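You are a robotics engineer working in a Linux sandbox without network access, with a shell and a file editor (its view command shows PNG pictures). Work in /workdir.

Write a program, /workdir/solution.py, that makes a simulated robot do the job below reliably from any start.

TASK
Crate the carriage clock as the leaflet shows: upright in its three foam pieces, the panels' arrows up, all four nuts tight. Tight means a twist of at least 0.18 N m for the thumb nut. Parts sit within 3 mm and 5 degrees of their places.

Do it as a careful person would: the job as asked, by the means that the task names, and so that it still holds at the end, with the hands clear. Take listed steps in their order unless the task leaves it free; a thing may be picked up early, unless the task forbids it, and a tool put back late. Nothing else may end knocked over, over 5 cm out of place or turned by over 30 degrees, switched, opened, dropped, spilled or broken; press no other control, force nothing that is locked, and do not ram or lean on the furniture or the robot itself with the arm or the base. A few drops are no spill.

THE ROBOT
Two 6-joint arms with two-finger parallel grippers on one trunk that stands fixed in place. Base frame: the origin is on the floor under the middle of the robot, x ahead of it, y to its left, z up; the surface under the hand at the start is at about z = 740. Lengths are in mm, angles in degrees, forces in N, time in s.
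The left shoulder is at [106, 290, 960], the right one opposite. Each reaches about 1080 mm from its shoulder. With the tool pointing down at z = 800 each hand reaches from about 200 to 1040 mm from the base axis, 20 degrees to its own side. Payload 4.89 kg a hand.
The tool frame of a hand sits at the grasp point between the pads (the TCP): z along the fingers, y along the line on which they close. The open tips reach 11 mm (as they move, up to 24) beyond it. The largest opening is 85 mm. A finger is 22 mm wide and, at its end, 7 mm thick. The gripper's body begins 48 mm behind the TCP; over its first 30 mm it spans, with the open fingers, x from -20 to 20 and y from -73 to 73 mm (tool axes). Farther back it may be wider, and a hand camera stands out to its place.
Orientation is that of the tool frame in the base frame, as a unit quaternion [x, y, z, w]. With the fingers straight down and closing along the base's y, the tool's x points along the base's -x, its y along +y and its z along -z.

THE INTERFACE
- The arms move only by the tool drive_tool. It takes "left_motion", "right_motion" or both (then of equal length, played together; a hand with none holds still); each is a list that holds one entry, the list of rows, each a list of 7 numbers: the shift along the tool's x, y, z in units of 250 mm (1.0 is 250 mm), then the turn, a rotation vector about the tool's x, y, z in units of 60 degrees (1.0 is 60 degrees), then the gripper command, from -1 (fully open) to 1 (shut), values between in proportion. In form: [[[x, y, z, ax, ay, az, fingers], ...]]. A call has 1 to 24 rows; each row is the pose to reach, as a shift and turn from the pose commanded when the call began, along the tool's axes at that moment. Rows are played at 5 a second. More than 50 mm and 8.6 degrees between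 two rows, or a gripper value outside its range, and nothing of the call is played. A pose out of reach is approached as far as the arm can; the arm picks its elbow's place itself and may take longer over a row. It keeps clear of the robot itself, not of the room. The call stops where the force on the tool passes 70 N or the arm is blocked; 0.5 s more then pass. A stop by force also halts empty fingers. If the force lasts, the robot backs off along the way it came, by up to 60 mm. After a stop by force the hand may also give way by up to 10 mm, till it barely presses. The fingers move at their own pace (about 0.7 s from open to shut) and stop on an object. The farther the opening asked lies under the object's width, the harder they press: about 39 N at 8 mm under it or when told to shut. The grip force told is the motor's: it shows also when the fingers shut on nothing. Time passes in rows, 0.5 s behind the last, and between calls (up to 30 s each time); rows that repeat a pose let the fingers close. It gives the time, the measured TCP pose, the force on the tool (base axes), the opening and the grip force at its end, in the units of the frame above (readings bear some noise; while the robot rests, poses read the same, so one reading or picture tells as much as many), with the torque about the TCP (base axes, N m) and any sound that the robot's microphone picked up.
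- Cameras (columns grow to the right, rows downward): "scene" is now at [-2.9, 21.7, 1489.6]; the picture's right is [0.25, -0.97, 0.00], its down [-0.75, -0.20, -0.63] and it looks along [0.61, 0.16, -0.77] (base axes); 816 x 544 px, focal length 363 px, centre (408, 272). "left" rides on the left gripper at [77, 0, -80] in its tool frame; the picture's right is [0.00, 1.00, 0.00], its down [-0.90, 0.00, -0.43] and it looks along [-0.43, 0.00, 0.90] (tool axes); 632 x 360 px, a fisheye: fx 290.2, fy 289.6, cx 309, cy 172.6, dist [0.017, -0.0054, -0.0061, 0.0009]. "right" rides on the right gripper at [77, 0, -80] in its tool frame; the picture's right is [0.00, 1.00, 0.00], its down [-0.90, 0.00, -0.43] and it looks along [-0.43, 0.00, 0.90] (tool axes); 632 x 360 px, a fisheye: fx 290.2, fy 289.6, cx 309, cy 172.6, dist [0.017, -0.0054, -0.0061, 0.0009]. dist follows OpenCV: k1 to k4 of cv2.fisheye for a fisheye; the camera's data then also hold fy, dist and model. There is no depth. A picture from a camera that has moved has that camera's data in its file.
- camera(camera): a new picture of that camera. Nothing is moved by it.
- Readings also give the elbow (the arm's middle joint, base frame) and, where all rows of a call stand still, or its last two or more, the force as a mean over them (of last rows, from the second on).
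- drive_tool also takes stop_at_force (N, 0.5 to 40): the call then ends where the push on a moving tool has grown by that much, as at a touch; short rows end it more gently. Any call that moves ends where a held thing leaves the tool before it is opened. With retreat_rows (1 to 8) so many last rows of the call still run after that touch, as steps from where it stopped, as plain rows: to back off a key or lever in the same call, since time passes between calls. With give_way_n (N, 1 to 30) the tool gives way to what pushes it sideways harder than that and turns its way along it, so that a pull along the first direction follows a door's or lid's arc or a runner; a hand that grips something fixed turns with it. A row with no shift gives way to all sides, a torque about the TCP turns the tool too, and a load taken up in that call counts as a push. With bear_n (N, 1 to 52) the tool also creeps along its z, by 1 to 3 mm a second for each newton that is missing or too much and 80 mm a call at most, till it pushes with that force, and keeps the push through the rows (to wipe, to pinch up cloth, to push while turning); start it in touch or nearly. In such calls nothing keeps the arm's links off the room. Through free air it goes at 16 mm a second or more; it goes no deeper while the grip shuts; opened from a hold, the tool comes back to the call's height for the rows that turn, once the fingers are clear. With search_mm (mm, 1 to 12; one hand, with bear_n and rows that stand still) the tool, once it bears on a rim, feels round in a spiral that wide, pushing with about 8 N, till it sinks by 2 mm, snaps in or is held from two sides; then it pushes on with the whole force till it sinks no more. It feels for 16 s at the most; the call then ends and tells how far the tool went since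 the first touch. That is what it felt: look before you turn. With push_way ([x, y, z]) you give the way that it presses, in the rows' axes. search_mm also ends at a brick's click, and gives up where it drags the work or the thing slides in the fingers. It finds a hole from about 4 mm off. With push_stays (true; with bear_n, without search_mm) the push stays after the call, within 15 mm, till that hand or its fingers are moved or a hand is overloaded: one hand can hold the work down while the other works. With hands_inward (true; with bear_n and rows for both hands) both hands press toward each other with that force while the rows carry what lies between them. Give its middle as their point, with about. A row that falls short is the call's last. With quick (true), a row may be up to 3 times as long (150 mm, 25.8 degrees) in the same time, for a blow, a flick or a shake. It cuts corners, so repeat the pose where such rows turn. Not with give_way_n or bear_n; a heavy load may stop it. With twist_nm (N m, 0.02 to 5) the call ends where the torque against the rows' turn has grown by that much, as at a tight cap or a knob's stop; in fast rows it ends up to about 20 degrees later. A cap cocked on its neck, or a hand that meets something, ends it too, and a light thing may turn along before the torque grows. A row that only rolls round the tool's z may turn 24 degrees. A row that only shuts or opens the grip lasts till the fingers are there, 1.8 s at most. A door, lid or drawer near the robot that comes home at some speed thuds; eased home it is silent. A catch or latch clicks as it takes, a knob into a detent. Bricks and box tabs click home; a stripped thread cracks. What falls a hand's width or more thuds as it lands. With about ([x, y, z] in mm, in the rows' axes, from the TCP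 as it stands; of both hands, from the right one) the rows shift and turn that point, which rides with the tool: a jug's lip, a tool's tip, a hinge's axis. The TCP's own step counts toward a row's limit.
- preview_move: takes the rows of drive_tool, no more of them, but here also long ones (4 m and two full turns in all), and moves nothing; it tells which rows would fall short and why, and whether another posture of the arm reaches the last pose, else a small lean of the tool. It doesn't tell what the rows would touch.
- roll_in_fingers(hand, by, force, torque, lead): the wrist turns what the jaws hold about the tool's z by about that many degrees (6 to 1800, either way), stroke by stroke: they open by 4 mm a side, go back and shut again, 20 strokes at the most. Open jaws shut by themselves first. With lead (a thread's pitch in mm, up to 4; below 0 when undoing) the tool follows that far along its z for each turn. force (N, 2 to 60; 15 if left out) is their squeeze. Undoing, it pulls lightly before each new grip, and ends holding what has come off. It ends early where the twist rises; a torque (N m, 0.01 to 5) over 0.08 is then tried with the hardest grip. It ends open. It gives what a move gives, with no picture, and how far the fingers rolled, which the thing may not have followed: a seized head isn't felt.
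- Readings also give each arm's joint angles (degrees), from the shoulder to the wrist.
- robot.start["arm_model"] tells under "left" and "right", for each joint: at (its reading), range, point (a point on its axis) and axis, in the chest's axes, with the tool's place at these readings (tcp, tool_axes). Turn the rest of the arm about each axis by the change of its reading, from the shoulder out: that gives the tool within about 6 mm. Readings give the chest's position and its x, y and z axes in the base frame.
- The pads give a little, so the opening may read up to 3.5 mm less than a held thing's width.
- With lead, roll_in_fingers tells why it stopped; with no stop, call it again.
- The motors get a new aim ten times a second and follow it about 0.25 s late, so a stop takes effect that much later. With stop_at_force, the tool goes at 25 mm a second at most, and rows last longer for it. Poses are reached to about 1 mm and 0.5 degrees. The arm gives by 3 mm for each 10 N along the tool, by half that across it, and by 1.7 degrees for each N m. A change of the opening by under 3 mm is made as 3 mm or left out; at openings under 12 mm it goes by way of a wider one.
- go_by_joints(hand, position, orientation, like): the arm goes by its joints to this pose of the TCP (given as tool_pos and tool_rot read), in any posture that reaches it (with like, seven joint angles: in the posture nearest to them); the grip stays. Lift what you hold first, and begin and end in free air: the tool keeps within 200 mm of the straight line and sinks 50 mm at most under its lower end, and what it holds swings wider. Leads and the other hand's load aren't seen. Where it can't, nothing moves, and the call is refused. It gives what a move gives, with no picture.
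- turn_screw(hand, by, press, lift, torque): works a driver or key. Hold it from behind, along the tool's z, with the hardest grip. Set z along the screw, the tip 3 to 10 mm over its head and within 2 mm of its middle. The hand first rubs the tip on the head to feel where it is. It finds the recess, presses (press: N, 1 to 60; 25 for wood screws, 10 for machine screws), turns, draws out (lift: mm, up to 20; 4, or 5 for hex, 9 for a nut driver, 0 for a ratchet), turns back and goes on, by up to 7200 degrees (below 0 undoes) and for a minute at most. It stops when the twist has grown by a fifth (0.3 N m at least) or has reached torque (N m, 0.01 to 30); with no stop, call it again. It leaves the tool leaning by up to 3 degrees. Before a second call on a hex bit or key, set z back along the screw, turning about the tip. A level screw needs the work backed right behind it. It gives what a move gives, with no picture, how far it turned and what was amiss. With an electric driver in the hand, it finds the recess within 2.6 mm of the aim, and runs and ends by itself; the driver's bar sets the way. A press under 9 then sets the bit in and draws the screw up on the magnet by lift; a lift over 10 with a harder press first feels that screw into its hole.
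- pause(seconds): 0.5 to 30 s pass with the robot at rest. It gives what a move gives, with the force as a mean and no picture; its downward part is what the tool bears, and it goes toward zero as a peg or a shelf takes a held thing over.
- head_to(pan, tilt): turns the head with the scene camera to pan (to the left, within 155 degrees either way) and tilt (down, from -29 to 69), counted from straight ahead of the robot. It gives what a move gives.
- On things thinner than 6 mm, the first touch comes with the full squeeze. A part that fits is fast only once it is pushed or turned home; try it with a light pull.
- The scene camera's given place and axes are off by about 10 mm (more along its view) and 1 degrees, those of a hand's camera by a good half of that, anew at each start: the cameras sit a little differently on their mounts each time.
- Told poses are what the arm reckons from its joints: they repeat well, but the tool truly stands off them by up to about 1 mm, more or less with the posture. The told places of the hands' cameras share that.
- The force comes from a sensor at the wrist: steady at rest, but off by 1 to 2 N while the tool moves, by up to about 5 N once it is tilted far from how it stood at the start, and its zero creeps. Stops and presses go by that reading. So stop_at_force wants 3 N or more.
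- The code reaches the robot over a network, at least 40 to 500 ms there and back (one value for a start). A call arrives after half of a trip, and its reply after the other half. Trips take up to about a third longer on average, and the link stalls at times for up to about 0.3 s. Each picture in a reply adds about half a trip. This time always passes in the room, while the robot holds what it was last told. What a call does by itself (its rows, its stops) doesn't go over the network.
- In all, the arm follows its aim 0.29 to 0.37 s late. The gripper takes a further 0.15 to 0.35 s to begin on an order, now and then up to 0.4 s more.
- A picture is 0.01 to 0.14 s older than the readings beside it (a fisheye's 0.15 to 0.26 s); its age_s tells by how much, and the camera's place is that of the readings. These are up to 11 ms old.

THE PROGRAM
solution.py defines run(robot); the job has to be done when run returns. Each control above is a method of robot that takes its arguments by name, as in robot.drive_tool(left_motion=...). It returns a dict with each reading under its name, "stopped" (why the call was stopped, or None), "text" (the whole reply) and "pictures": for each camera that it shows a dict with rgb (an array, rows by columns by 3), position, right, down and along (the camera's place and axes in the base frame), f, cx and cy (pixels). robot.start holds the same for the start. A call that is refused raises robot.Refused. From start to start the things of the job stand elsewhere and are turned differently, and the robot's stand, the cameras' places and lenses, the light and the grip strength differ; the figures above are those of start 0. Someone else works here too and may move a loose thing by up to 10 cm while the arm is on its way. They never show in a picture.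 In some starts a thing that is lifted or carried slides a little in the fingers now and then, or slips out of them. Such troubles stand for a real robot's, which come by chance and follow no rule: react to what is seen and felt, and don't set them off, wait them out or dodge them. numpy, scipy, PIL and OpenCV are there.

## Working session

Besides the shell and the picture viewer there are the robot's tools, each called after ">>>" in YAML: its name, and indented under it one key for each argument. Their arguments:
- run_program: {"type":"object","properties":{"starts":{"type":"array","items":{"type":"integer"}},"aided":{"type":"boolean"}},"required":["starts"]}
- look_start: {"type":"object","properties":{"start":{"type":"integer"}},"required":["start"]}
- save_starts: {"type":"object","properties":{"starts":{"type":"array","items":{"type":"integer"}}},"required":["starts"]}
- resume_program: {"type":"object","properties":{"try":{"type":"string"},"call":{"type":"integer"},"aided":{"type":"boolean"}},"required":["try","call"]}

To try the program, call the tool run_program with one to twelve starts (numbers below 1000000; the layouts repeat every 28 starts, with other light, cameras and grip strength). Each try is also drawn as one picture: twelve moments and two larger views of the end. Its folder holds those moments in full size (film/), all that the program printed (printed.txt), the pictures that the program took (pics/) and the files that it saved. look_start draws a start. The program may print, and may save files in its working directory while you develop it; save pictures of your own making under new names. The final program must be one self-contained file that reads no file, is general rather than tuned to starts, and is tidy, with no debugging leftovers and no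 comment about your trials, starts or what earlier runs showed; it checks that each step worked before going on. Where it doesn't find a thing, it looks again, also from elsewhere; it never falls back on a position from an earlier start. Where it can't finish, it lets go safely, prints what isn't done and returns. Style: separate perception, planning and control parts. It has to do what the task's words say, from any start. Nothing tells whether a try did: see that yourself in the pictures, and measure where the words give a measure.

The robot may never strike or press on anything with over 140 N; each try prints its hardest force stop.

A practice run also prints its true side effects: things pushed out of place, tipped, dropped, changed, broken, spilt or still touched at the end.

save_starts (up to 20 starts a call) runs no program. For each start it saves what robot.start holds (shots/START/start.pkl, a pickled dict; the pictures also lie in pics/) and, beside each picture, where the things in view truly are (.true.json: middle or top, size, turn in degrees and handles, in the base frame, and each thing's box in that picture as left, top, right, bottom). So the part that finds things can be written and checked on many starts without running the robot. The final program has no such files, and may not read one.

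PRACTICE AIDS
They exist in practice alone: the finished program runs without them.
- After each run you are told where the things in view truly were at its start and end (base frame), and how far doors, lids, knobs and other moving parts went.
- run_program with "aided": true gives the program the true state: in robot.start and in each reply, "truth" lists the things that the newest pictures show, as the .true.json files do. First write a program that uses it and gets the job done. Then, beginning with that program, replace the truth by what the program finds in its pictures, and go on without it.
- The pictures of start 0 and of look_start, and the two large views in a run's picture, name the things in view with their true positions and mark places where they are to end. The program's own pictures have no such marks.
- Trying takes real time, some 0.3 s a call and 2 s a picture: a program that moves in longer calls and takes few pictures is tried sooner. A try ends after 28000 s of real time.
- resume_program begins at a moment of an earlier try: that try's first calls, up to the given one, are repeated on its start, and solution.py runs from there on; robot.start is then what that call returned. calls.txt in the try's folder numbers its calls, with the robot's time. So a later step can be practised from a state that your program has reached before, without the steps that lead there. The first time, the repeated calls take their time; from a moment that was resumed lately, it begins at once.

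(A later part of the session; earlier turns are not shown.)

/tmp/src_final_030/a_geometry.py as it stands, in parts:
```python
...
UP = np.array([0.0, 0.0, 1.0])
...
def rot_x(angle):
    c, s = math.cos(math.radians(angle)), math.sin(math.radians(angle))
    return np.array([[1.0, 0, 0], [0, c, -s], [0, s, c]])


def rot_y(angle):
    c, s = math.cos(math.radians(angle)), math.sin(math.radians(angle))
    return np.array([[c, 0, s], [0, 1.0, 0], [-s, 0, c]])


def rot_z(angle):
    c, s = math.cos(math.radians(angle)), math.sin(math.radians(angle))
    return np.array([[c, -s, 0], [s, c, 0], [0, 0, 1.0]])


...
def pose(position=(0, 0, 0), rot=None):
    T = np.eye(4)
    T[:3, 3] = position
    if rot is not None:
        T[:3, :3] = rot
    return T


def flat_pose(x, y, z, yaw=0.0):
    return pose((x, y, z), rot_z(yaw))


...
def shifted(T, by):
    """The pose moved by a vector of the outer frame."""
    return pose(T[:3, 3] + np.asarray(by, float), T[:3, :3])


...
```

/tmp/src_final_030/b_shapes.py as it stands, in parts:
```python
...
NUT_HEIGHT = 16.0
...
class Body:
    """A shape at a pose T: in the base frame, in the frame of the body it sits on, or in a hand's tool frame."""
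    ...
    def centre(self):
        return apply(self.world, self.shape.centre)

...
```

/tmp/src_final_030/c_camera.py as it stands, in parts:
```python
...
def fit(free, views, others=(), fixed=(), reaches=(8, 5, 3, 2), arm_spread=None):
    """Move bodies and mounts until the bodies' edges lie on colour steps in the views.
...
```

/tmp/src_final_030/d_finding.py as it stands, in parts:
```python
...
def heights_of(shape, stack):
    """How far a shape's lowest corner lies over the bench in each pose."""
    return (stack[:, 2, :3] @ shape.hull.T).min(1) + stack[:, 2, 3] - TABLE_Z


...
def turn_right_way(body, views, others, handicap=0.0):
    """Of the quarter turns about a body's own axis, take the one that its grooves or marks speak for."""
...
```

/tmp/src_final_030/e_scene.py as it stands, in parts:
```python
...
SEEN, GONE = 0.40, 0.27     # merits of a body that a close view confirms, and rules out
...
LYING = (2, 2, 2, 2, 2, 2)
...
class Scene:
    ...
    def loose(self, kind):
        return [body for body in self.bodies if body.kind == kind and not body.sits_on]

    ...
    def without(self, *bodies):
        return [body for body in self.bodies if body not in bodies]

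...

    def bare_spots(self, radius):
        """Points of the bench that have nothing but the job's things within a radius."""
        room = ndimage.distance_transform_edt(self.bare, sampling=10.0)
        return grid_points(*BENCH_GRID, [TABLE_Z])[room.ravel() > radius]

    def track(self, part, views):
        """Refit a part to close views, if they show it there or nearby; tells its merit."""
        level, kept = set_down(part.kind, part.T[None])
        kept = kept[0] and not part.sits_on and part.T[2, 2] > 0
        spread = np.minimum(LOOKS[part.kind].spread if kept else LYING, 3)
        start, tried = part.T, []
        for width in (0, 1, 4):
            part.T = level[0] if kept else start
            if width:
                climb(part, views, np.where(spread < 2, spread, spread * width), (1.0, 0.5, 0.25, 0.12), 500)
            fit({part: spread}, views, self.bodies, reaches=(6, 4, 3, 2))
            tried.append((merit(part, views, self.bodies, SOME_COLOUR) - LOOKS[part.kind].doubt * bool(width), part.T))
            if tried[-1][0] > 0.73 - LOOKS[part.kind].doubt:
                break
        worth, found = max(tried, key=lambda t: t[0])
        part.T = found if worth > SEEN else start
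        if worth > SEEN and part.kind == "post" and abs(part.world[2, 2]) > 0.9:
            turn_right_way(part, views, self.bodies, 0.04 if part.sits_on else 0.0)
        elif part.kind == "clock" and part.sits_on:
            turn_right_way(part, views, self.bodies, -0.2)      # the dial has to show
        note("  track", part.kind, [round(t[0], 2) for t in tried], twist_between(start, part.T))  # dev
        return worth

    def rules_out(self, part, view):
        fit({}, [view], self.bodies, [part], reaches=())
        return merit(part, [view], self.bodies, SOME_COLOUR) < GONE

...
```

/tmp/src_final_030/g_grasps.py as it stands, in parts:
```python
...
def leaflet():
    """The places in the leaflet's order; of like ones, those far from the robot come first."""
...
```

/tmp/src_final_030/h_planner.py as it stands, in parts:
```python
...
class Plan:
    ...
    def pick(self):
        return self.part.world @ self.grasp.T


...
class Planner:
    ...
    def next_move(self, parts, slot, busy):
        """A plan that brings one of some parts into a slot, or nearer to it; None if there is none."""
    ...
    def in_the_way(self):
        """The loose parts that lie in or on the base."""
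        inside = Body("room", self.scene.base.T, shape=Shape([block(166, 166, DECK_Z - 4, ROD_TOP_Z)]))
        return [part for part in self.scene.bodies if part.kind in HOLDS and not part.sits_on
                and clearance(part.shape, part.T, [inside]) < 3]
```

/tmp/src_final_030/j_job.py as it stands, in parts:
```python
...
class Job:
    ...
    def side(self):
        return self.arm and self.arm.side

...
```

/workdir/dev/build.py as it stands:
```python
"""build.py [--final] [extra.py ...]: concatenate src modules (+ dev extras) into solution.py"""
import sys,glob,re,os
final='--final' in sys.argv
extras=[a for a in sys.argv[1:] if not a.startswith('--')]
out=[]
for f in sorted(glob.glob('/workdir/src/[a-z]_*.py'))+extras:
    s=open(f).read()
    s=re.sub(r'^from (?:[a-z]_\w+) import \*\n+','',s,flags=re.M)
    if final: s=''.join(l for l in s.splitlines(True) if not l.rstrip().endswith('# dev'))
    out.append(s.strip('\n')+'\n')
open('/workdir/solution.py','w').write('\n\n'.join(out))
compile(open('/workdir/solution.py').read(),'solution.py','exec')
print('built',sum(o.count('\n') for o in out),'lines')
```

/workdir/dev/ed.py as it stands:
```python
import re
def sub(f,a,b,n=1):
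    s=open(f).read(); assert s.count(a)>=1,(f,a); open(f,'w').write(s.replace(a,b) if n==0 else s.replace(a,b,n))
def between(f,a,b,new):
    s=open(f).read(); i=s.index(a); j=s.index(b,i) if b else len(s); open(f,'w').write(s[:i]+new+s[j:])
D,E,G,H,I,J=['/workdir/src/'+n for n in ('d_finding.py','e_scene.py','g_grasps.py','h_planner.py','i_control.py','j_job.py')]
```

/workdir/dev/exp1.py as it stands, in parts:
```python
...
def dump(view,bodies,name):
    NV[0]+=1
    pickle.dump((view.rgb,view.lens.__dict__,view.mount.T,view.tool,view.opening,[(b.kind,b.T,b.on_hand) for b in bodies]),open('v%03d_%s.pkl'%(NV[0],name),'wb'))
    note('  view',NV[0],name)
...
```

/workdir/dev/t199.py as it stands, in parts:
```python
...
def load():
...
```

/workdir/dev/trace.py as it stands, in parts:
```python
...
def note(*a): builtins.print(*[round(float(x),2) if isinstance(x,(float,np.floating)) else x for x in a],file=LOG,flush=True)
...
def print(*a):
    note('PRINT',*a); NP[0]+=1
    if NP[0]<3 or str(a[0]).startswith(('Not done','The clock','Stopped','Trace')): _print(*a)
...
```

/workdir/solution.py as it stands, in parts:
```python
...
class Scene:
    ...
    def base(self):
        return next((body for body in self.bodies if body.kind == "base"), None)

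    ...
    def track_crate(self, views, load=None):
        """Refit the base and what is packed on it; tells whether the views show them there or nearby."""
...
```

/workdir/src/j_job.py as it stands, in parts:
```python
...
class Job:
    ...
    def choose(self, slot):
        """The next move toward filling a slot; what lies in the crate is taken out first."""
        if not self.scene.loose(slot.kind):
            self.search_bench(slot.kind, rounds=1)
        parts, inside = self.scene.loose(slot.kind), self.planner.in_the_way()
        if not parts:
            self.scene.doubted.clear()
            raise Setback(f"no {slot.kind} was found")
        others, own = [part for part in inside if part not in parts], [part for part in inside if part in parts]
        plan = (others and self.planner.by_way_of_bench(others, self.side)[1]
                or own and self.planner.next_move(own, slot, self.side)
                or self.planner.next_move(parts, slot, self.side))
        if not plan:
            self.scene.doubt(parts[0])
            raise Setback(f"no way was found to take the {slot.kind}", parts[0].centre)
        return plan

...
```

```bash
cd /workdir && cat > /tmp/e3.py <<'EOF'
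from ed import *
sub(E,'''    def bare_spots(self, radius):''','''    def steady(self):
        """Take the noise out of the loose parts' poses: none lies in the bench, and a round one's spin is free."""
        for part in [body for body in self.bodies if body.kind in PARTS and not body.sits_on]:
            if part.kind == "nut" and abs(part.T[2, 2]) < 0.96:
                part.T = part.T @ pose(rot=rot_z(math.degrees(math.atan2(part.T[2, 1], part.T[2, 0]))))
            part.T = shifted(part.T, UP * max(0.0, -heights_of(part.shape, part.T[None])[0]))

    def bare_spots(self, radius):''')
sub(E,'''            turn_right_way(part, views, self.bodies, -0.2)      # the dial has to show
''','''            turn_right_way(part, views, self.bodies, -0.2)      # the dial has to show
        elif worth > SEEN and part.kind == "nut" and not part.sits_on:
            self._face_nut(part, views)
''')
sub(E,'''    def rules_out(self, part, view):''','''    def _face_nut(self, nut, views):
        """A nut takes the thread only with its boss down: turn it over if the views show the boss on the other face."""
        others, turned = self.without(nut), Body("nut", nut.T @ pose((0, 0, NUT_HEIGHT), rot_x(180)))
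        fit({}, views, others, [nut], reaches=())
        fit({turned: LYING}, views, others, reaches=(6, 4, 3, 2))
        note("  face", nut.support, turned.support)  # dev
        if turned.support > nut.support + 0.02:
            nut.T = turned.T

    def rules_out(self, part, view):''')
sub(E,'''for body in self.bodies if body.kind in PARTS and not body.sits_on]''','''for body in self.without(self.base) if not body.sits_on]''')
sub(J,'''        parts, inside = self.scene.loose(slot.kind), self.planner.in_the_way()
''','''        self.scene.steady()
        parts, inside = self.scene.loose(slot.kind), self.planner.in_the_way()
''')
EOF
dev/py /tmp/e3.py; cat > /tmp/t5.py <<'EOF'
from t199 import *
V,s,P,nuts=load()
n0=min(nuts,key=lambda n:n.centre[0]); slot=leaflet()[-1]
def flipped(T,about=10.5): return T@pose((0,0,2*about),rot_x(180))
def chain(T,name):
    n=Body('nut',T); s.bodies.append(n); out=[]
    for k in range(4):
        s.steady(); plan=P.next_move([n],slot,'left')
        if not plan: out.append('NONE'); break
        out.append('%s c%.0f l%d z%s %s'%(plan.side[0],P.cost,plan.grasp.lean,plan.pick[:3,2].round(1),'slot' if plan.slot else (np.int_(plan.goal[:3,3]).tolist(),round(plan.goal[2,2],1))))
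        if plan.slot: break
        n.T=plan.goal
    s.bodies.remove(n); print(name,out,flush=True)
for T,ks in ((flipped(n0.T),(697,)),(n0.T,(697,)),(flipped(n0.T),(697,699)),(flat_pose(499.2,187,740),(729,)),(flat_pose(499.2,187,740),(729,731))):
    b=Body('nut',T); s.bodies.append(b); w=s.track(b,[V[k] for k in ks]); print(ks,round(w,2),T[:3,2],'->',b.T[:3,2]); s.bodies.remove(b)
chain(n0.T,'true'); chain(flipped(n0.T),'flipped'); chain(flipped(flat_pose(499.2,187,739),8),'upside down'); chain(flipped(flat_pose(592,77,894),8),'on rod')
rng=np.random.default_rng(0)
for k in range(16):
    xy=rng.uniform((490,-100),(800,480))
    if np.abs(xy-(660,145)).max()<125: continue
    chain(pose((*xy,753-rng.uniform(0,2.5)),rot_z(rng.uniform(0,360))@rot_y(90+rng.normal()*3)@rot_z(rng.uniform(0,360))),'lying %s'%xy.round())
EOF
time dev/py /tmp/t5.py
```

```text
  face 0.5284173662072669 0.8505847464682722
  track nut [0.53, 0.47, 0.46] [  0.32  -0.57  23.28 179.98   0.13  -1.03]
(697,) 0.53 [0.85 0.53 0.02] -> [-0.85 -0.53 -0.01]
  face 0.8585296534552815 0.5505364295628398
  track nut [0.86] [ 0.55  0.53 -2.94 -0.09 -0.43 -0.04]
(697,) 0.86 [-0.85 -0.53 -0.02] -> [-0.85 -0.53 -0.01]
  face 0.5230629944929662 0.8163986694227625
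  track nut [0.52, 0.46, 0.46] [  -0.2    -0.8    22.66 -178.59    1.44    0.78]
(697, 699) 0.52 [0.85 0.53 0.02] -> [-0.86 -0.51 -0.02]
  face 0.6873453002628718 0.799808652700726
  track nut [0.45, 0.61, 0.62] [  3.91   4.01  13.72 179.88   2.07  -0.4 ]
(729,) 0.62 [0. 0. 1.] -> [-0. -0. -1.]
  face 0.6534591624536644 0.7678172378054375
  track nut [0.41, 0.58, 0.58] [  3.92   4.02  14.55 179.28   8.59  -0.27]
(729, 731) 0.58 [0. 0. 1.] -> [-0.   -0.01 -1.  ]
true ['l c18 l45 z[ 0.6  0.4 -0.7] ([540, 350, 740], np.float64(1.0))', 'l c3 l0 z[ 0.  0. -1.] slot']
flipped ['l c36 l45 z[ 0.6  0.4 -0.7] ([503, 286, 753], np.float64(0.0))', 'l c14 l-30 z[-0.8 -0.4 -0.5] ([620, 320, 740], np.float64(1.0))', 'l c2 l0 z[ 0.  0. -1.] slot']
upside down ['l c36 l-45 z[ 0.7  0.2 -0.7] ([516, 294, 753], np.float64(0.0))', 'l c15 l45 z[ 0.6  0.4 -0.7] ([540, 350, 740], np.float64(1.0))', 'l c3 l0 z[ 0.  0. -1.] slot']
on rod ['l c34 l-45 z[ 0.   0.7 -0.7] ([516, 294, 753], np.float64(0.0))', 'l c15 l45 z[ 0.6  0.4 -0.7] ([540, 350, 740], np.float64(1.0))', 'l c3 l0 z[ 0.  0. -1.] slot']
lying [503. -90.] ['l c40 l45 z[ 0.6 -0.3 -0.8] ([503, 286, 753], np.float64(0.0))', 'l c14 l-30 z[-0.8 -0.4 -0.5] ([620, 320, 740], np.float64(1.0))', 'l c2 l0 z[ 0.  0. -1.] slot']
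lying [659. 442.] ['l c13 l-45 z[-0.6 -0.  -0.8] ([620, 320, 740], np.float64(1.0))', 'l c2 l0 z[ 0.  0. -1.] slot']
lying [716.   2.] ['l c19 l45 z[ 0.7  0.2 -0.7] ([540, 350, 740], np.float64(1.0))', 'l c3 l0 z[ 0.  0. -1.] slot']
lying [499. -28.] ['l c19 l45 z[ 0.4  0.6 -0.7] ([540, 350, 740], np.float64(1.0))', 'l c3 l0 z[ 0.  0. -1.] slot']
lying [799. 469.] ['l c15 l45 z[ 0.4  0.5 -0.7] ([540, 350, 740], np.float64(1.0))', 'l c3 l0 z[ 0.  0. -1.] slot']
lying [532. 318.] ['l c18 l45 z[ 0.3 -0.6 -0.7] ([540, 350, 740], np.float64(1.0))', 'l c3 l0 z[ 0.  0. -1.] slot']
lying [611. 416.] ['l c19 l45 z[ 0.6  0.5 -0.6] ([540, 350, 740], np.float64(1.0))', 'l c3 l0 z[ 0.  0. -1.] slot']
lying [762. -66.] ['l c24 l-45 z[-0.4 -0.6 -0.7] ([600, 350, 740], np.float64(1.0))', 'l c2 l0 z[ 0.  0. -1.] slot']
lying [561. -70.] ['NONE']
lying [583. 290.] ['r c46 l45 z[ 0.6 -0.2 -0.7] ([693, -126, 753], np.float64(0.0))', 'r c16 l-45 z[-0.6  0.4 -0.7] ([700, -130, 740], np.float64(1.0))', 'l c5 l0 z[ 0.  0. -1.] slot']
lying [685. 438.] ['l c34 l45 z[ 0.6 -0.2 -0.8] ([503, 286, 753], np.float64(0.0))', 'l c14 l-30 z[-0.8 -0.4 -0.5] ([620, 320, 740], np.float64(1.0))', 'l c2 l0 z[ 0.  0. -1.] slot']
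real	9m35.790s
user	9m32.856s
sys	0m0.203s
```

```bash
cd /workdir && sed -n 564,574p runs/030_start199/calls.txt && cat > /tmp/t6.py <<'EOF'
from t199 import *
V,s,P,nuts=load()
n0=min(nuts,key=lambda n:n.centre[0])
s.base.T=flat_pose(675,146,740,-90); print(s.track_crate([V[k] for k in (629,631,633)]),s.base.T[:3,3])
print([(b.kind,np.int_(b.centre).tolist()) for b in s.bodies if b.kind in('pegboard','rack')])
z=pickle.load(open('/workdir/runs/028_start181/state_00.pkl','rb'))['start']
sp=pickle.load(open('/tmp/s199.pkl','rb'))
# the nut's pose is handed over turned round on purpose, so that both fixes are exercised
st=dict(bodies=[(b.kind,b.T,bool(b.sits_on)) for b in s.bodies]+[('nut',n0.T@pose((0,0,21),rot_x(180)),False)],clutter=s.clutter,bare=s.bare,
  mounts={'left':sp['m']['l'],'right':sp['m']['r']},grips={'left':1-2*44/85,'right':1-2*42/85},arm='left',to_do=1,surveys=1,call=569,start=z)
pickle.dump(st,open('/workdir/dev/state199.pkl','wb'))
EOF
dev/py /tmp/t6.py; ls shots | head -3; ls shots/199 2>/dev/null; grep -n "RESUME" runs/02[0-7]*/solution.py | head -3
```

```text
564 1962.9 s drive_tool
565 2026.3 s roll_in_fingers
566 2062.0 s roll_in_fingers
567 2063.8 s drive_tool
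568 2067.0 s drive_tool
569 2067.5 s camera
570 2071.6 s drive_tool
571 2072.1 s camera
572 2076.2 s drive_tool
573 2076.7 s camera
574 2080.0 s drive_tool
  crate [np.float64(0.61)] 3845 [-2.54 -3.25 -0.41 -0.03 -0.06 -1.06]
True [671.75 148.54 739.59]
[('rack', [607, -263, 742]), ('pegboard', [571, -45, 751])]
0
1
10
runs/020_start70/solution.py:2461:STOP=13; RESUME='/workdir/runs/019_start70/state_12.pkl'
runs/020_start70/solution.py:2531:    if RESUME:
runs/020_start70/solution.py:2532:        st=pickle.load(open(RESUME,'rb')); 
```

>>> save_starts:
  starts: [199]

```text
shots/199: start.pkl, pics/000_scene.true.json, pics/000_right.true.json, pics/000_left.true.json
```

```bash
cd /workdir && dev/py - <<'EOF'
import pickle
st=pickle.load(open('dev/state199.pkl','rb')); z=pickle.load(open('shots/199/start.pkl','rb'))
st['start']={k:z[k] for k in ('arm_model','chest position','chest axes')}
pickle.dump(st,open('dev/state199.pkl','wb'))
EOF
dev/mk 99 /workdir/dev/state199.pkl
```

```text
built 2751 lines
```

>>> resume_program:
  try: "030_start199"
  call: 569

```text
start 199: the program ran to its end; ended at 2379 s after 44 calls; force stops 0; side effects: none; picture: runs/032_start199/film.png
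truly, at the start (base frame, mm): crate base middle [675.0, 145.0, 826.0], turned -90.0 degrees; foam cradle middle [579.0, 382.0, 757.0], turned -5.0 degrees; foam collar middle [752.0, 526.0, 767.0], turned 3.0 degrees; foam pad middle [590.0, 572.0, 750.0], turned -90.0 degrees; carriage clock middle [702.0, 397.0, 778.0], turned 95.0 degrees; corner post middle [523.0, 84.0, 755.0], turned -167.0 degrees; side panel middle [554.0, -246.0, 800.0], turned -108.0 degrees; corner post middle [494.0, -165.0, 755.0], turned 166.0 degrees; side panel middle [588.0, -258.0, 800.0], turned -108.0 degrees; corner post middle [594.0, -80.0, 803.0], turned 22.0 degrees; side panel middle [626.0, -270.0, 800.0], turned -108.0 degrees; corner post middle [597.0, -5.0, 803.0], turned -169.0 degrees; side panel middle [664.0, -283.0, 800.0], turned -108.0 degrees; crate top middle [863.0, -238.0, 750.0], turned 1.0 degrees; clamp bar middle [672.0, -67.0, 746.0], turned -88.0 degrees; clamp bar middle [750.0, -42.0, 746.0], turned -93.0 degrees
truly, at the end (base frame, mm): crate base middle [669.0, 149.0, 826.0], turned -91.0 degrees; corner post middle [598.0, 83.0, 821.0], turned 89.0 degrees; corner post middle [602.0, 218.0, 821.0], turned -2.0 degrees; corner post middle [735.0, 79.0, 821.0], turned 86.0 degrees; side panel middle [599.0, 150.0, 820.0], turned 89.0 degrees; side panel middle [667.0, 81.0, 820.0], turned 179.0 degrees; crate top middle [669.0, 149.0, 886.0], turned -91.0 degrees; clamp bar middle [736.0, 148.0, 888.0], turned 88.0 degrees; clamp bar middle [602.0, 151.0, 888.0], turned 89.0 degrees; thumb nut middle [738.0, 215.0, 901.0], turned -23.0 degrees; thumb nut middle [602.0, 218.0, 901.0], turned 149.0 degrees; thumb nut middle [735.0, 79.0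, 901.0], turned 27.0 degrees; thumb nut middle [599.0, 82.0, 901.0], turned 69.0 degrees; label middle [634.0, -675.0, 815.0], turned -90.0 degrees; yellow lead middle [619.0, 684.0, 742.0]; label feeder middle [671.0, -675.0, 777.0], turned -90.0 degrees
nut: the nut lies otherwise than planned
The clock is crated.
```

```bash
cd /workdir && cut -c1-190 runs/032_start199/log.txt | grep -v "^  view" | head -90
```

```text
===== 18 nut call 569 t 2067.5 real 4748
== plan nut left bench [503.07 276.   753.  ] [486 180 753] tilt 89 lean 45 heading 32 open 44 44 cost 35.68
   #570 drive l  18 t 2102.5 [416.0 136.0 948.1] F[1.6 0.3 -0.8] w 43.7 0.1   e[0.3 -0.3 0.1] c[0.3 -0.3 0.1] a0.2 M [0.05, 0.11, 0.04]
   #571 drive l saf=5 3 t 2108.3 [415.8 136.7 832.5] F[1.6 -0.3 -0.4] w 43.7 0.0   e[0.1 0.4 0.2] c[0.1 -0.2 0.3] a0.2 M [0.07, 0.13, 0.12]
  face 0.56 0.88
  track nut [0.56, 0.5, 0.49] [ -1.56  -0.21  21.91 179.38   0.11   0.72]
   #573 drive l  4 t 2111.1 [412.5 135.3 835.8] F[1.8 -0.3 -0.9] w 43.7 0.0   e[-0.2 0.5 -0.1] c[-0.1 0.3 0.2] a0.2 M [0.11, 0.12, 0.11]
SETBACK fetch the nut lies otherwise than planned
PRINT nut: the nut lies otherwise than planned
===== 18 nut call 573 t 2111.1 real 4844
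== plan nut left bench [540. 350. 740.] [491 183 753] tilt 91 lean 45 heading 31 open 44 44 cost 17.64
   #574 drive l  1 t 2119.8 [416.9 138.1 835.9] F[1.2 -0.3 -0.1] w 43.7 0.1   e[0.5 -0.1 0.1] c[0.6 -0.3 0.4] a0.2 M [0.04, 0.12, 0.08]
   #575 drive l saf=5 1 t 2121.1 [416.9 138.1 832.7] F[1.9 -0.1 0.7] w 43.7 0.1   e[0.5 -0.1 -0.2] c[0.6 -0.3 0.1] a0.2 M [-0.02, 0.26, 0.12]
  face 0.9 0.57
  track nut [0.9] [-1.79 -0.03 -1.29  0.11  0.16 -0.05]
   #577 drive l saf=4.0 2 t 2125.2 [450.1 158.8 794.1] F[1.0 -0.3 -0.4] w 43.7 0.0   e[-0.0 0.2 -0.3] c[-0.0 0.1 -0.0] a0.2 M [0.05, 0.08, 0.06]
  face 0.83 0.54
  track nut [0.83] [ 0.97 -0.34  1.32 -1.06 -0.33  0.12]
   #579 drive l saf=4.0 7 t 2129.1 [474.1 173.3 766.2] F[1.6 -0.1 -0.9] w 43.7 0.1   e[-0.3 -0.4 0.4] c[-0.3 -0.3 0.4] a0.2 M [0.06, 0.09, 0.09]
  short [ 0.06 -0.18 -0.63  0.03  0.1   0.17]
   #580 drive l  2 t 2131.3 [473.9 173.4 766.1] F[1.3 -0.7 -0.7] w 27.3 40.5   e[-0.2 0.1 -0.1] c[-0.5 -0.2 0.3] a0.0 M [0.1, 0.08, 0.13]
   #581 drive l saf=4.0 5 t 2137.6 [473.7 174.1 892.7] F[1.5 0.0 -1.6] w 27.3 41.0   e[-0.2 0.7 0.2] c[-0.4 0.2 0.7] a0.1 M [0.08, 0.03, 0.04]
  load nut [ 0.5   0.56  0.49  0.46 -0.    0.4   0.44  0.35  0.39] [-0.77 -0.09 -0.75  0.06  0.08  0.  ]
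   #583 drive l  4 t 2140.4 [473.7 174.1 909.4] F[1.3 -0.1 -1.7] w 27.3 40.7   e[0.0 0.0 -0.3] c[-0.3 0.2 0.3] a0.1 M [0.11, 0.01, 0.04]
   #584 drive l  19 t 2145.4 [553.0 349.8 908.8] F[-1.3 -1.2 1.5] w 27.3 41.5   e[-0.2 -0.3 -0.9] c[-0.3 -0.2 -0.3] a0.4 M [0.13, -0.34, -0.11]
   #585 drive l saf=5 3 t 2151.2 [553.4 350.0 792.8] F[-1.9 -1.1 1.6] w 27.3 40.9   e[0.2 -0.1 0.1] c[-0.7 0.0 -0.2] a0.4 M [0.13, -0.42, -0.09]
  load nut [0.68 0.66 0.62 0.57] [-0. -0.  0.  0.  0.  0.]
   #587 drive l saf=3 15 t 2156.2 [553.6 349.9 764.9] F[-1.1 -0.8 1.4] w 27.3 40.6 r15 (left hand): TOUCH   M [0.07, -0.28, -0.04]
  stands [ 0.41 -0.2  -2.81]
   #588 drive l  2 t 2158.0 [553.6 349.9 764.9] F[-1.2 -0.5 1.6] w 44.1 0.1   e[0.0 0.0 0.0] c[0.0 0.0 0.0] a0.0 M [0.05, -0.32, -0.02]
   #589 drive l  11 t 2161.4 [553.8 350.2 824.6] F[-1.7 0.1 0.6] w 44.1 0.0   e[0.2 0.3 -0.3] c[0.2 0.3 -0.3] a0.0 M [0.01, -0.27, 0.0]
===== 18 nut call 589 t 2161.4 real 4960
== plan nut left slot [540 350 748] tilt 0 lean 0 heading -15 open 44 44 cost 2.24
   #590 drive l  16 t 2166.2 [539.7 349.4 889.3] F[-0.1 0.2 0.6] w 44.1 0.1   e[-0.3 -0.6 0.9] c[-0.1 -0.3 0.6] a0.3 M [-0.01, -0.05, -0.02]
   #591 drive l saf=5 1 t 2168.4 [540.3 349.9 861.3] F[0.0 -0.6 0.9] w 44.1 0.0   e[0.3 -0.1 -0.1] c[0.0 -0.4 0.5] a0.3 M [0.07, -0.02, 0.0]
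  face 0.83 0.57
  track nut [0.83] [-0.11 -0.11 -0.32  0.    0.   -0.02]
   #593 drive l saf=4.0 2 t 2172.4 [539.3 349.6 807.4] F[0.2 -0.4 1.2] w 43.7 0.0   e[-0.6 -0.3 -0.7] c[-0.6 -0.4 -0.3] a0.2 M [0.03, 0.01, -0.01]
  face 0.85 0.55
  track nut [0.85] [ 0.08 -0.2  -0.47  0.    0.    0.11]
   #595 drive l saf=4.0 8 t 2176.5 [540.9 350.1 766.1] F[0.1 0.1 1.0] w 43.7 0.1   e[0.9 0.4 0.4] c[0.3 0.2 0.2] a0.5 M [-0.03, -0.01, 0.0]
  short [-0.79  0.63 -0.45  0.48  0.17  0.04]
   #596 drive l  2 t 2178.6 [540.9 350.1 766.2] F[0.1 0.2 1.0] w 26.1 40.5   e[0.0 0.0 0.1] c[0.3 0.2 0.3] a0.0 M [-0.02, -0.02, 0.0]
   #597 drive l saf=4.0 5 t 2184.8 [540.0 349.4 891.8] F[0.5 0.4 0.2] w 26.1 41.3   e[-0.9 -0.7 -0.2] c[-0.1 -0.3 0.0] a0.0 M [-0.06, 0.04, -0.03]
  load nut [0.6  0.62 0.58 0.54] [-1.31 -0.07  1.22  0.02 -0.04 -0.  ]
   #599 drive l  15 t 2189.9 [602.1 81.3 961.3] F[-0.3 0.9 0.4] w 26.1 40.9   e[0.0 -0.6 -0.5] c[0.4 -0.8 -0.3] a0.2 M [-0.16, -0.05, -0.02]
  load nut [0.72 0.69 0.64 0.62] [-0.02 -0.01  0.    0.    0.    0.  ]
  crate [np.float64(0.72)] 819 [ 0.56 -1.81 -0.33 -0.04  0.03 -0.12]
  off 2.34 [ -1.97  -0.03 -10.5 ]
   #601 drive l saf=5 2 t 2192.4 [600.1 82.2 950.8] F[0.7 0.3 0.9] w 26.1 41.5   e[-0.0 0.9 -0.0] c[0.3 0.1 -0.3] a0.5 M [-0.05, 0.06, -0.01]
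  load nut [0.69 0.66 0.63 0.59] [-0.05  0.   -0.   -0.    0.   -0.  ]
  crate [np.float64(0.75)] 810 [-0.19 -0.73  0.09 -0.07  0.01  0.33]
  off 1.86 [-0.25 -1.07  0.48]
   #603 drive l saf=4.0 5 t 2195.4 [600.2 81.3 945.4] F[0.3 0.2 1.0] w 26.1 40.7   e[0.4 0.2 -0.1] c[0.7 -0.7 -0.4] a0.5 M [-0.04, 0.03, 0.0]
   #604 drive l saf=4.0 8 t 2198.1 [600.5 81.5 934.9] F[3.0 1.0 2.2] w 26.1 41.0   e[0.7 0.4 -0.0] c[1.0 -0.5 -0.4] a0.6 M [-0.05, -0.04, -0.01]
   #605 drive l saf=4.0 7 t 2200.1 [600.6 81.5 926.3] F[0.5 -0.5 1.3] w 26.1 40.9 r5 (left hand): TOUCH   M [-0.05, -0.15, -0.04]
  height 4.02
   #606 roll_ l by=1080 lead=1.0 torque=0.3 0 t 2265.6 [599.4 81.5 923.9] F[0.5 -0.3 0.5] w 38.6 0.1  {'fingers rolled': 1080.0, 'strokes': 7}  M [0.02, 0.04, -0.02]
   #607 drive l  1 t 2266.9 [599.5 81.4 925.8] F[0.4 -0.2 0.2] w 38.6 0.1   e[0.1 -0.1 -0.6] c[0.1 -0.1 -0.6] a0.0 M [0.02, 0.03, -0.02]
   #608 roll_ l by=1080 lead=1.0 torque=0.3 0 t 2331.0 [599.0 82.6 925.0] F[0.0 0.1 0.7] w 38.6 0.1  {'fingers rolled': 910.0, 'strokes': 6}  M [-0.02, -0.02, -0.01]
   #609 roll_ l by=1080 lead=1.0 torque=0.3 0 t 2367.4 [598.8 82.6 924.8] F[0.6 0.3 1.1] w 38.6 0.0 the twist at the wrist rose to the torque asked for {'fingers rolled': 181.0, 'strokes': 4
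   #610 drive l  2 t 2369.3 [598.8 82.6 924.8] F[0.6 0.1 1.0] w 43.7 0.1   e[0.0 0.0 0.0] c[0.0 0.0 0.0] a0.1 M [-0.02, 0.07, -0.02]
   #611 drive l  11 t 2372.6 [598.9 82.3 984.5] F[0.5 0.5 0.0] w 43.7 0.0   e[0.1 -0.3 -0.3] c[0.1 -0.3 -0.3] a0.1 M [-0.1, 0.03, -0.03]
  crate [np.float64(0.76)] 1044 [-0.9  -0.56  0.01  0.01  0.08 -0.58]
  track nut [0.78] [ 0.12  0.68 -2.07 -0.66 -0.17  0.11]
  seated nut 0.72 False [ 0.42  0.02 -0.   -0.    0.   -0.02]
   #613 drive l  18 t 2378.3 [401.2 700.6 1080.5] F[0.5 0.1 0.7] w 43.7 0.0   e[1.2 0.6 0.5] c[1.1 0.3 -0.2] a0.4 M [-0.03, 0.04, -0.02]
PRINT The clock is crated.
END t 2378.3 real 5713
```

```bash
cd /workdir && cat > /tmp/e4.py <<'EOF'
from ed import *
sub(E,'''"""Take the noise out of the loose parts' poses: none lies in the bench, and a round one's spin is free."""''','''"""Correct the loose things' poses: none reaches into the bench, and a tipped nut has its y axis level."""''')
sub(E,'''"""A nut takes the thread only with its boss down: turn it over if the views show the boss on the other face."""''','''"""A nut belongs on its rod with the boss down; the views tell on which of its faces the boss is."""''')
EOF
dev/py /tmp/e4.py && dev/py dev/build.py --final && python3 dev/unused.py && diff /tmp/solution_final_030.py solution.py; grep -c "# dev\|note(" solution.py; cp solution.py /tmp/solution_final_033.py; cp -r src /tmp/src_final_033
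```

```text
built 2640 lines
unused ['_', '__post_init__']
undefined []
long []
['                print(f"{slot.kind}: {setback}")', '        print(f"Stopped: {trouble}.")', '    print("Not done: " + ", ".join(slot.kind for slot in job.to_do) if job.to_do else "The clock is crated.")']
1282a1283,1289
>     def steady(self):
>         """Correct the loose things' poses: none reaches into the bench, and a tipped nut has its y axis level."""
>         for part in [body for body in self.without(self.base) if not body.sits_on]:
>             if part.kind == "nut" and abs(part.T[2, 2]) < 0.96:
>                 part.T = part.T @ pose(rot=rot_z(math.degrees(math.atan2(part.T[2, 1], part.T[2, 0]))))
>             part.T = shifted(part.T, UP * max(0.0, -heights_of(part.shape, part.T[None])[0]))
> 
1307a1315,1316
>         elif worth > SEEN and part.kind == "nut" and not part.sits_on:
>             self._face_nut(part, views)
1309a1319,1326
>     def _face_nut(self, nut, views):
>         """A nut belongs on its rod with the boss down; the views tell on which of its faces the boss is."""
>         others, turned = self.without(nut), Body("nut", nut.T @ pose((0, 0, NUT_HEIGHT), rot_x(180)))
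>         fit({}, views, others, [nut], reaches=())
>         fit({turned: LYING}, views, others, reaches=(6, 4, 3, 2))
>         if turned.support > nut.support + 0.02:
>             nut.T = turned.T
> 
2553a2571
>         self.scene.steady()
0
```

>>> run_program:
  starts: [227,228,231,233,236,238]

```text
start 227: the program ran to its end; ended at 1987 s after 584 calls; force stops 0; side effects: none; picture: runs/033_start227/film.png
truly, at the start (base frame, mm): crate base middle [675.0, 145.0, 826.0], turned -90.0 degrees; foam cradle middle [579.0, 382.0, 757.0], turned -5.0 degrees; foam collar middle [752.0, 526.0, 767.0], turned 3.0 degrees; foam pad middle [590.0, 572.0, 750.0], turned -90.0 degrees; carriage clock middle [702.0, 397.0, 778.0], turned 95.0 degrees; corner post middle [523.0, 84.0, 755.0], turned -167.0 degrees; side panel middle [554.0, -246.0, 800.0], turned -108.0 degrees; corner post middle [494.0, -165.0, 755.0], turned 166.0 degrees; side panel middle [588.0, -258.0, 800.0], turned -108.0 degrees; corner post middle [594.0, -80.0, 803.0], turned 22.0 degrees; side panel middle [626.0, -270.0, 800.0], turned -108.0 degrees; corner post middle [597.0, -5.0, 803.0], turned -169.0 degrees; side panel middle [664.0, -283.0, 800.0], turned -108.0 degrees; crate top middle [863.0, -238.0, 750.0], turned 1.0 degrees; clamp bar middle [672.0, -67.0, 746.0], turned -88.0 degrees; clamp bar middle [750.0, -42.0, 746.0], turned -93.0 degrees
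truly, at the end (base frame, mm): crate base middle [673.0, 145.0, 826.0], turned -91.0 degrees; corner post middle [606.0, 213.0, 821.0], turned -1.0 degrees; corner post middle [604.0, 78.0, 821.0], turned 89.0 degrees; corner post middle [740.0, 77.0, 821.0], turned 89.0 degrees; side panel middle [604.0, 145.0, 820.0], turned -90.0 degrees; side panel middle [673.0, 78.0, 820.0], turned 180.0 degrees; crate top middle [674.0, 145.0, 886.0], turned -91.0 degrees; clamp bar middle [742.0, 144.0, 888.0], turned 90.0 degrees; clamp bar middle [606.0, 145.0, 888.0], turned -90.0 degrees; thumb nut middle [742.0, 212.0, 901.0], turned 25.0 degrees; thumb nut middle [606.0, 214.0, 901.0], turned 120.0 degrees; thumb nut middle [740.0, 76.0, 901.0], turned 41.0 degrees; thumb nut middle [604.0, 78.0, 901.0], turned 34.0 degrees; label middle [634.0, -675.0, 815.0], turned -90.0 degrees; yellow lead middle [619.0, 684.0, 742.0]; label feeder middle [671.0, -675.0, 777.0], turned -90.0 degrees
collar: the collar left the fingers
The clock is crated.

start 228: the program ran to its end; ended at 2079 s after 606 calls; force stops 0; side effects: none; picture: runs/033_start228/film.png
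truly, at the start (base frame, mm): crate base middle [572.0, 204.0, 826.0], turned -89.0 degrees; foam cradle middle [478.0, 389.0, 757.0], turned -93.0 degrees; foam collar middle [696.0, 547.0, 767.0], turned 18.0 degrees; foam pad middle [528.0, 582.0, 750.0], turned 175.0 degrees; carriage clock middle [633.0, 395.0, 778.0], turned 22.0 degrees; corner post middle [450.0, 75.0, 795.0], turned 174.0 degrees; side panel middle [444.0, -221.0, 800.0], turned -96.0 degrees; corner post middle [398.0, -162.0, 755.0], turned -7.0 degrees; side panel middle [484.0, -225.0, 800.0], turned -96.0 degrees; corner post middle [536.0, -138.0, 788.0], turned 159.0 degrees; side panel middle [523.0, -229.0, 800.0], turned -96.0 degrees; corner post middle [508.0, 76.0, 795.0], turned -27.0 degrees; side panel middle [567.0, -237.0, 800.0], turned -96.0 degrees; crate top middle [773.0, -120.0, 750.0], turned -89.0 degrees; clamp bar middle [588.0, -13.0, 746.0], turned -83.0 degrees; clamp bar middle [643.0, 15.0, 746.0], turned -92.0 degrees
truly, at the end (base frame, mm): crate base middle [568.0, 205.0, 826.0], turned -89.0 degrees; corner post middle [499.0, 272.0, 821.0], turned 1.0 degrees; corner post middle [502.0, 135.0, 821.0], turned 1.0 degrees; side panel middle [501.0, 205.0, 820.0], turned 91.0 degrees; corner post middle [638.0, 138.0, 821.0], turned 93.0 degrees; side panel middle [570.0, 136.0, 820.0], turned -179.0 degrees; crate top middle [568.0, 206.0, 886.0], turned -88.0 degrees; clamp bar middle [636.0, 207.0, 888.0], turned 91.0 degrees; clamp bar middle [501.0, 204.0, 888.0], turned -89.0 degrees; thumb nut middle [502.0, 135.0, 901.0], turned -132.0 degrees; thumb nut middle [638.0, 139.0, 901.0], turned -132.0 degrees; thumb nut middle [499.0, 271.0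, 901.0], turned -61.0 degrees; thumb nut middle [635.0, 274.0, 901.0], turned -102.0 degrees; label middle [534.0, -625.0, 815.0], turned -90.0 degrees; label feeder middle [571.0, -625.0, 777.0], turned -90.0 degrees; yellow lead middle [519.0, 734.0, 742.0]
post: the post lies otherwise than planned
nut: the nut is not where it was
The clock is crated.

start 231: the program ran to its end; ended at 1906 s after 576 calls; force stops 0; side effects: none; picture: runs/033_start231/film.png
truly, at the start (base frame, mm): crate base middle [678.0, 5.0, 826.0], turned -92.0 degrees; foam cradle middle [614.0, 199.0, 757.0], turned -97.0 degrees; foam collar middle [795.0, 408.0, 767.0], turned -9.0 degrees; foam pad middle [598.0, 403.0, 750.0], turned 90.0 degrees; carriage clock middle [785.0, 259.0, 778.0], turned -86.0 degrees; corner post middle [539.0, -80.0, 755.0], turned 150.0 degrees; side panel middle [513.0, -368.0, 800.0], turned -90.0 degrees; corner post middle [532.0, -225.0, 803.0], turned 88.0 degrees; side panel middle [553.0, -368.0, 800.0], turned -90.0 degrees; corner post middle [596.0, -189.0, 803.0], turned 131.0 degrees; side panel middle [593.0, -368.0, 800.0], turned -90.0 degrees; corner post middle [635.0, -119.0, 795.0], turned -81.0 degrees; side panel middle [633.0, -367.0, 800.0], turned -90.0 degrees; crate top middle [812.0, -380.0, 750.0], turned -84.0 degrees; clamp bar middle [680.0, -190.0, 746.0], turned -90.0 degrees; clamp bar middle [734.0, -187.0, 746.0], turned -82.0 degrees
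truly, at the end (base frame, mm): crate base middle [676.0, 4.0, 826.0], turned -94.0 degrees; corner post middle [604.0, -60.0, 821.0], turned 86.0 degrees; corner post middle [740.0, -68.0, 821.0], turned 87.0 degrees; side panel middle [672.0, -64.0, 820.0], turned -4.0 degrees; corner post middle [612.0, 76.0, 821.0], turned -93.0 degrees; side panel middle [608.0, 7.0, 820.0], turned 87.0 degrees; crate top middle [677.0, 4.0, 886.0], turned -94.0 degrees; clamp bar middle [609.0, 7.0, 888.0], turned 87.0 degrees; clamp bar middle [745.0, 0.0, 888.0], turned -94.0 degrees; thumb nut middle [748.0, 68.0, 901.0], turned 177.0 degrees; thumb nut middle [612.0, 76.0, 901.0], turned 168.0 degrees; thumb nut middle [740.0, -68.0, 901.0], turned 35.0 degrees; thumb nut middle [604.0, -60.0, 901.0], turned -33.0 degrees; label middle [634.0, -825.0, 815.0], turned -90.0 degrees; white lead middle [619.0, 746.0, 742.0]; white lead middle [619.0, 640.0, 742.0]
post: the post lies otherwise than planned
pad: the pad left the fingers
The clock is crated.

start 233: the program ran to its end; ended at 2038 s after 563 calls; force stops 0; side effects: none; picture: runs/033_start233/film.png
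truly, at the start (base frame, mm): crate base middle [575.0, 95.0, 826.0], turned -90.0 degrees; foam cradle middle [499.0, 300.0, 757.0], turned -168.0 degrees; foam collar middle [772.0, 497.0, 767.0], turned 70.0 degrees; foam pad middle [495.0, 519.0, 750.0], turned 176.0 degrees; carriage clock middle [633.0, 288.0, 778.0], turned 122.0 degrees; corner post middle [639.0, -220.0, 795.0], turned -9.0 degrees; side panel middle [449.0, -319.0, 800.0], turned -86.0 degrees; corner post middle [404.0, -51.0, 795.0], turned 153.0 degrees; side panel middle [489.0, -316.0, 800.0], turned -86.0 degrees; corner post middle [503.0, -121.0, 803.0], turned -50.0 degrees; side panel middle [529.0, -313.0, 800.0], turned -86.0 degrees; corner post middle [500.0, -30.0, 795.0], turned 106.0 degrees; side panel middle [569.0, -310.0, 800.0], turned -86.0 degrees; crate top middle [761.0, -280.0, 750.0], turned -3.0 degrees; clamp bar middle [591.0, -93.0, 746.0], turned -88.0 degrees; clamp bar middle [638.0, -90.0, 746.0], turned -90.0 degrees
truly, at the end (base frame, mm): crate base middle [572.0, 95.0, 826.0], turned -90.0 degrees; corner post middle [640.0, 27.0, 821.0], turned 90.0 degrees; corner post middle [503.0, 163.0, 821.0], turned -91.0 degrees; side panel middle [572.0, 26.0, 820.0], turned 0.0 degrees; corner post middle [504.0, 26.0, 821.0], turned 0.0 degrees; side panel middle [503.0, 96.0, 820.0], turned 90.0 degrees; crate top middle [572.0, 94.0, 886.0], turned -90.0 degrees; clamp bar middle [504.0, 95.0, 888.0], turned 89.0 degrees; clamp bar middle [640.0, 95.0, 888.0], turned 89.0 degrees; thumb nut middle [504.0, 163.0, 901.0], turned -88.0 degrees; thumb nut middle [640.0, 27.0, 901.0], turned 75.0 degrees; thumb nut middle [640.0, 163.0, 901.0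], turned -106.0 degrees; thumb nut middle [504.0, 27.0, 901.0], turned 53.0 degrees; label middle [534.0, -725.0, 815.0], turned -90.0 degrees; label feeder middle [571.0, -725.0, 777.0], turned -90.0 degrees; white lead middle [519.0, 740.0, 742.0]
panel: the panel left the fingers
The clock is crated.

start 236: the program ran to its end; ended at 1906 s after 565 calls; force stops 0; side effects: none; picture: runs/033_start236/film.png
truly, at the start (base frame, mm): crate base middle [625.0, 45.0, 826.0], turned -90.0 degrees; foam cradle middle [550.0, 251.0, 757.0], turned -93.0 degrees; foam collar middle [775.0, 464.0, 767.0], turned -5.0 degrees; foam pad middle [552.0, 413.0, 750.0], turned -98.0 degrees; carriage clock middle [668.0, 267.0, 778.0], turned 160.0 degrees; corner post middle [471.0, -136.0, 803.0], turned -86.0 degrees; side panel middle [496.0, -352.0, 800.0], turned -88.0 degrees; corner post middle [476.0, -203.0, 803.0], turned 4.0 degrees; side panel middle [536.0, -350.0, 800.0], turned -88.0 degrees; corner post middle [544.0, -199.0, 803.0], turned 94.0 degrees; side panel middle [576.0, -349.0, 800.0], turned -88.0 degrees; corner post middle [535.0, -75.0, 795.0], turned -72.0 degrees; side panel middle [616.0, -348.0, 800.0], turned -88.0 degrees; crate top middle [743.0, -315.0, 750.0], turned -90.0 degrees; clamp bar middle [612.0, -151.0, 746.0], turned -90.0 degrees; clamp bar middle [688.0, -140.0, 746.0], turned -90.0 degrees
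truly, at the end (base frame, mm): crate base middle [624.0, 44.0, 826.0], turned -94.0 degrees; corner post middle [561.0, 116.0, 821.0], turned -93.0 degrees; corner post middle [687.0, -28.0, 821.0], turned 85.0 degrees; side panel middle [619.0, -23.0, 820.0], turned -3.0 degrees; corner post middle [552.0, -19.0, 821.0], turned -6.0 degrees; side panel middle [628.0, 110.0, 820.0], turned -4.0 degrees; corner post middle [696.0, 107.0, 821.0], turned 178.0 degrees; side panel middle [557.0, 48.0, 820.0], turned 86.0 degrees; crate top middle [625.0, 44.0, 886.0], turned -94.0 degrees; clamp bar middle [692.0, 40.0, 888.0], turned 86.0 degrees; clamp bar middle [557.0, 47.0, 888.0], turned -93.0 degrees; thumb nut middle [687.0, -28.0, 901.0], turned 84.0 degrees; thumb nut middle [552.0, -19.0, 901.0], turned -107.0 degrees; thumb nut middle [696.0, 108.0, 901.0], turned 95.0 degrees; label middle [584.0, -775.0, 815.0], turned -90.0 degrees; white lead middle [569.0, 690.0, 742.0]
The clock is crated.

start 238: the program ran to its end; ended at 2565 s after 814 calls; force stops 0; side effects: none; picture: runs/033_start238/film.png
truly, at the start (base frame, mm): crate base middle [725.0, 95.0, 826.0], turned -90.0 degrees; foam cradle middle [640.0, 300.0, 757.0], turned -90.0 degrees; foam collar middle [792.0, 466.0, 767.0], turned -6.0 degrees; foam pad middle [630.0, 481.0, 750.0], turned -85.0 degrees; carriage clock middle [913.0, 432.0, 778.0], turned -1.0 degrees; corner post middle [555.0, -59.0, 795.0], turned -176.0 degrees; side panel middle [592.0, -311.0, 800.0], turned -98.0 degrees; corner post middle [785.0, -284.0, 795.0], turned -86.0 degrees; side panel middle [628.0, -322.0, 800.0], turned -98.0 degrees; corner post middle [667.0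, -226.0, 769.0], turned 82.0 degrees; side panel middle [671.0, -323.0, 800.0], turned -98.0 degrees; corner post middle [610.0, 18.0, 763.0], turned -12.0 degrees; side panel middle [711.0, -327.0, 800.0], turned -98.0 degrees; crate top middle [915.0, -239.0, 750.0], turned -172.0 degrees; clamp bar middle [733.0, -95.0, 746.0], turned -85.0 degrees; clamp bar middle [788.0, -90.0, 746.0], turned -90.0 degrees
truly, at the end (base frame, mm): crate base middle [718.0, 90.0, 826.0], turned -91.0 degrees; corner post middle [784.0, 20.0, 821.0], turned 90.0 degrees; corner post middle [649.0, 23.0, 821.0], turned 89.0 degrees; side panel middle [717.0, 22.0, 820.0], turned 179.0 degrees; corner post middle [652.0, 159.0, 821.0], turned -92.0 degrees; side panel middle [651.0, 91.0, 820.0], turned 89.0 degrees; crate top middle [720.0, 90.0, 886.0], turned -91.0 degrees; clamp bar middle [786.0, 88.0, 888.0], turned -91.0 degrees; clamp bar middle [651.0, 92.0, 888.0], turned 88.0 degrees; thumb nut middle [785.0, 20.0, 901.0], turned -33.0 degrees; thumb nut middle [652.0, 159.0, 901.0], turned 56.0 degrees; thumb nut middle [788.0, 156.0, 901.0], turned -15.0 degrees; thumb nut middle [649.0, 23.0, 901.0], turned -63.0 degrees; label middle [684.0, -725.0, 815.0], turned -90.0 degrees; white lead middle [669.0, 740.0, 742.0]; yellow lead middle [669.0, 634.0, 742.0]
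post: the post lies otherwise than planned
nut: the nut lies otherwise than planned
nut: the nut lies otherwise than planned
nut: the nut does not get tight
nut: the nut is caught
nut: the nut is caught
nut: the nut is caught
nut: the nut is caught
nut: the nut is caught
nut: the nut is caught
nut: the nut is caught
nut: the nut is caught
Stopped: the nut could not be put in.
Not done: nut
```

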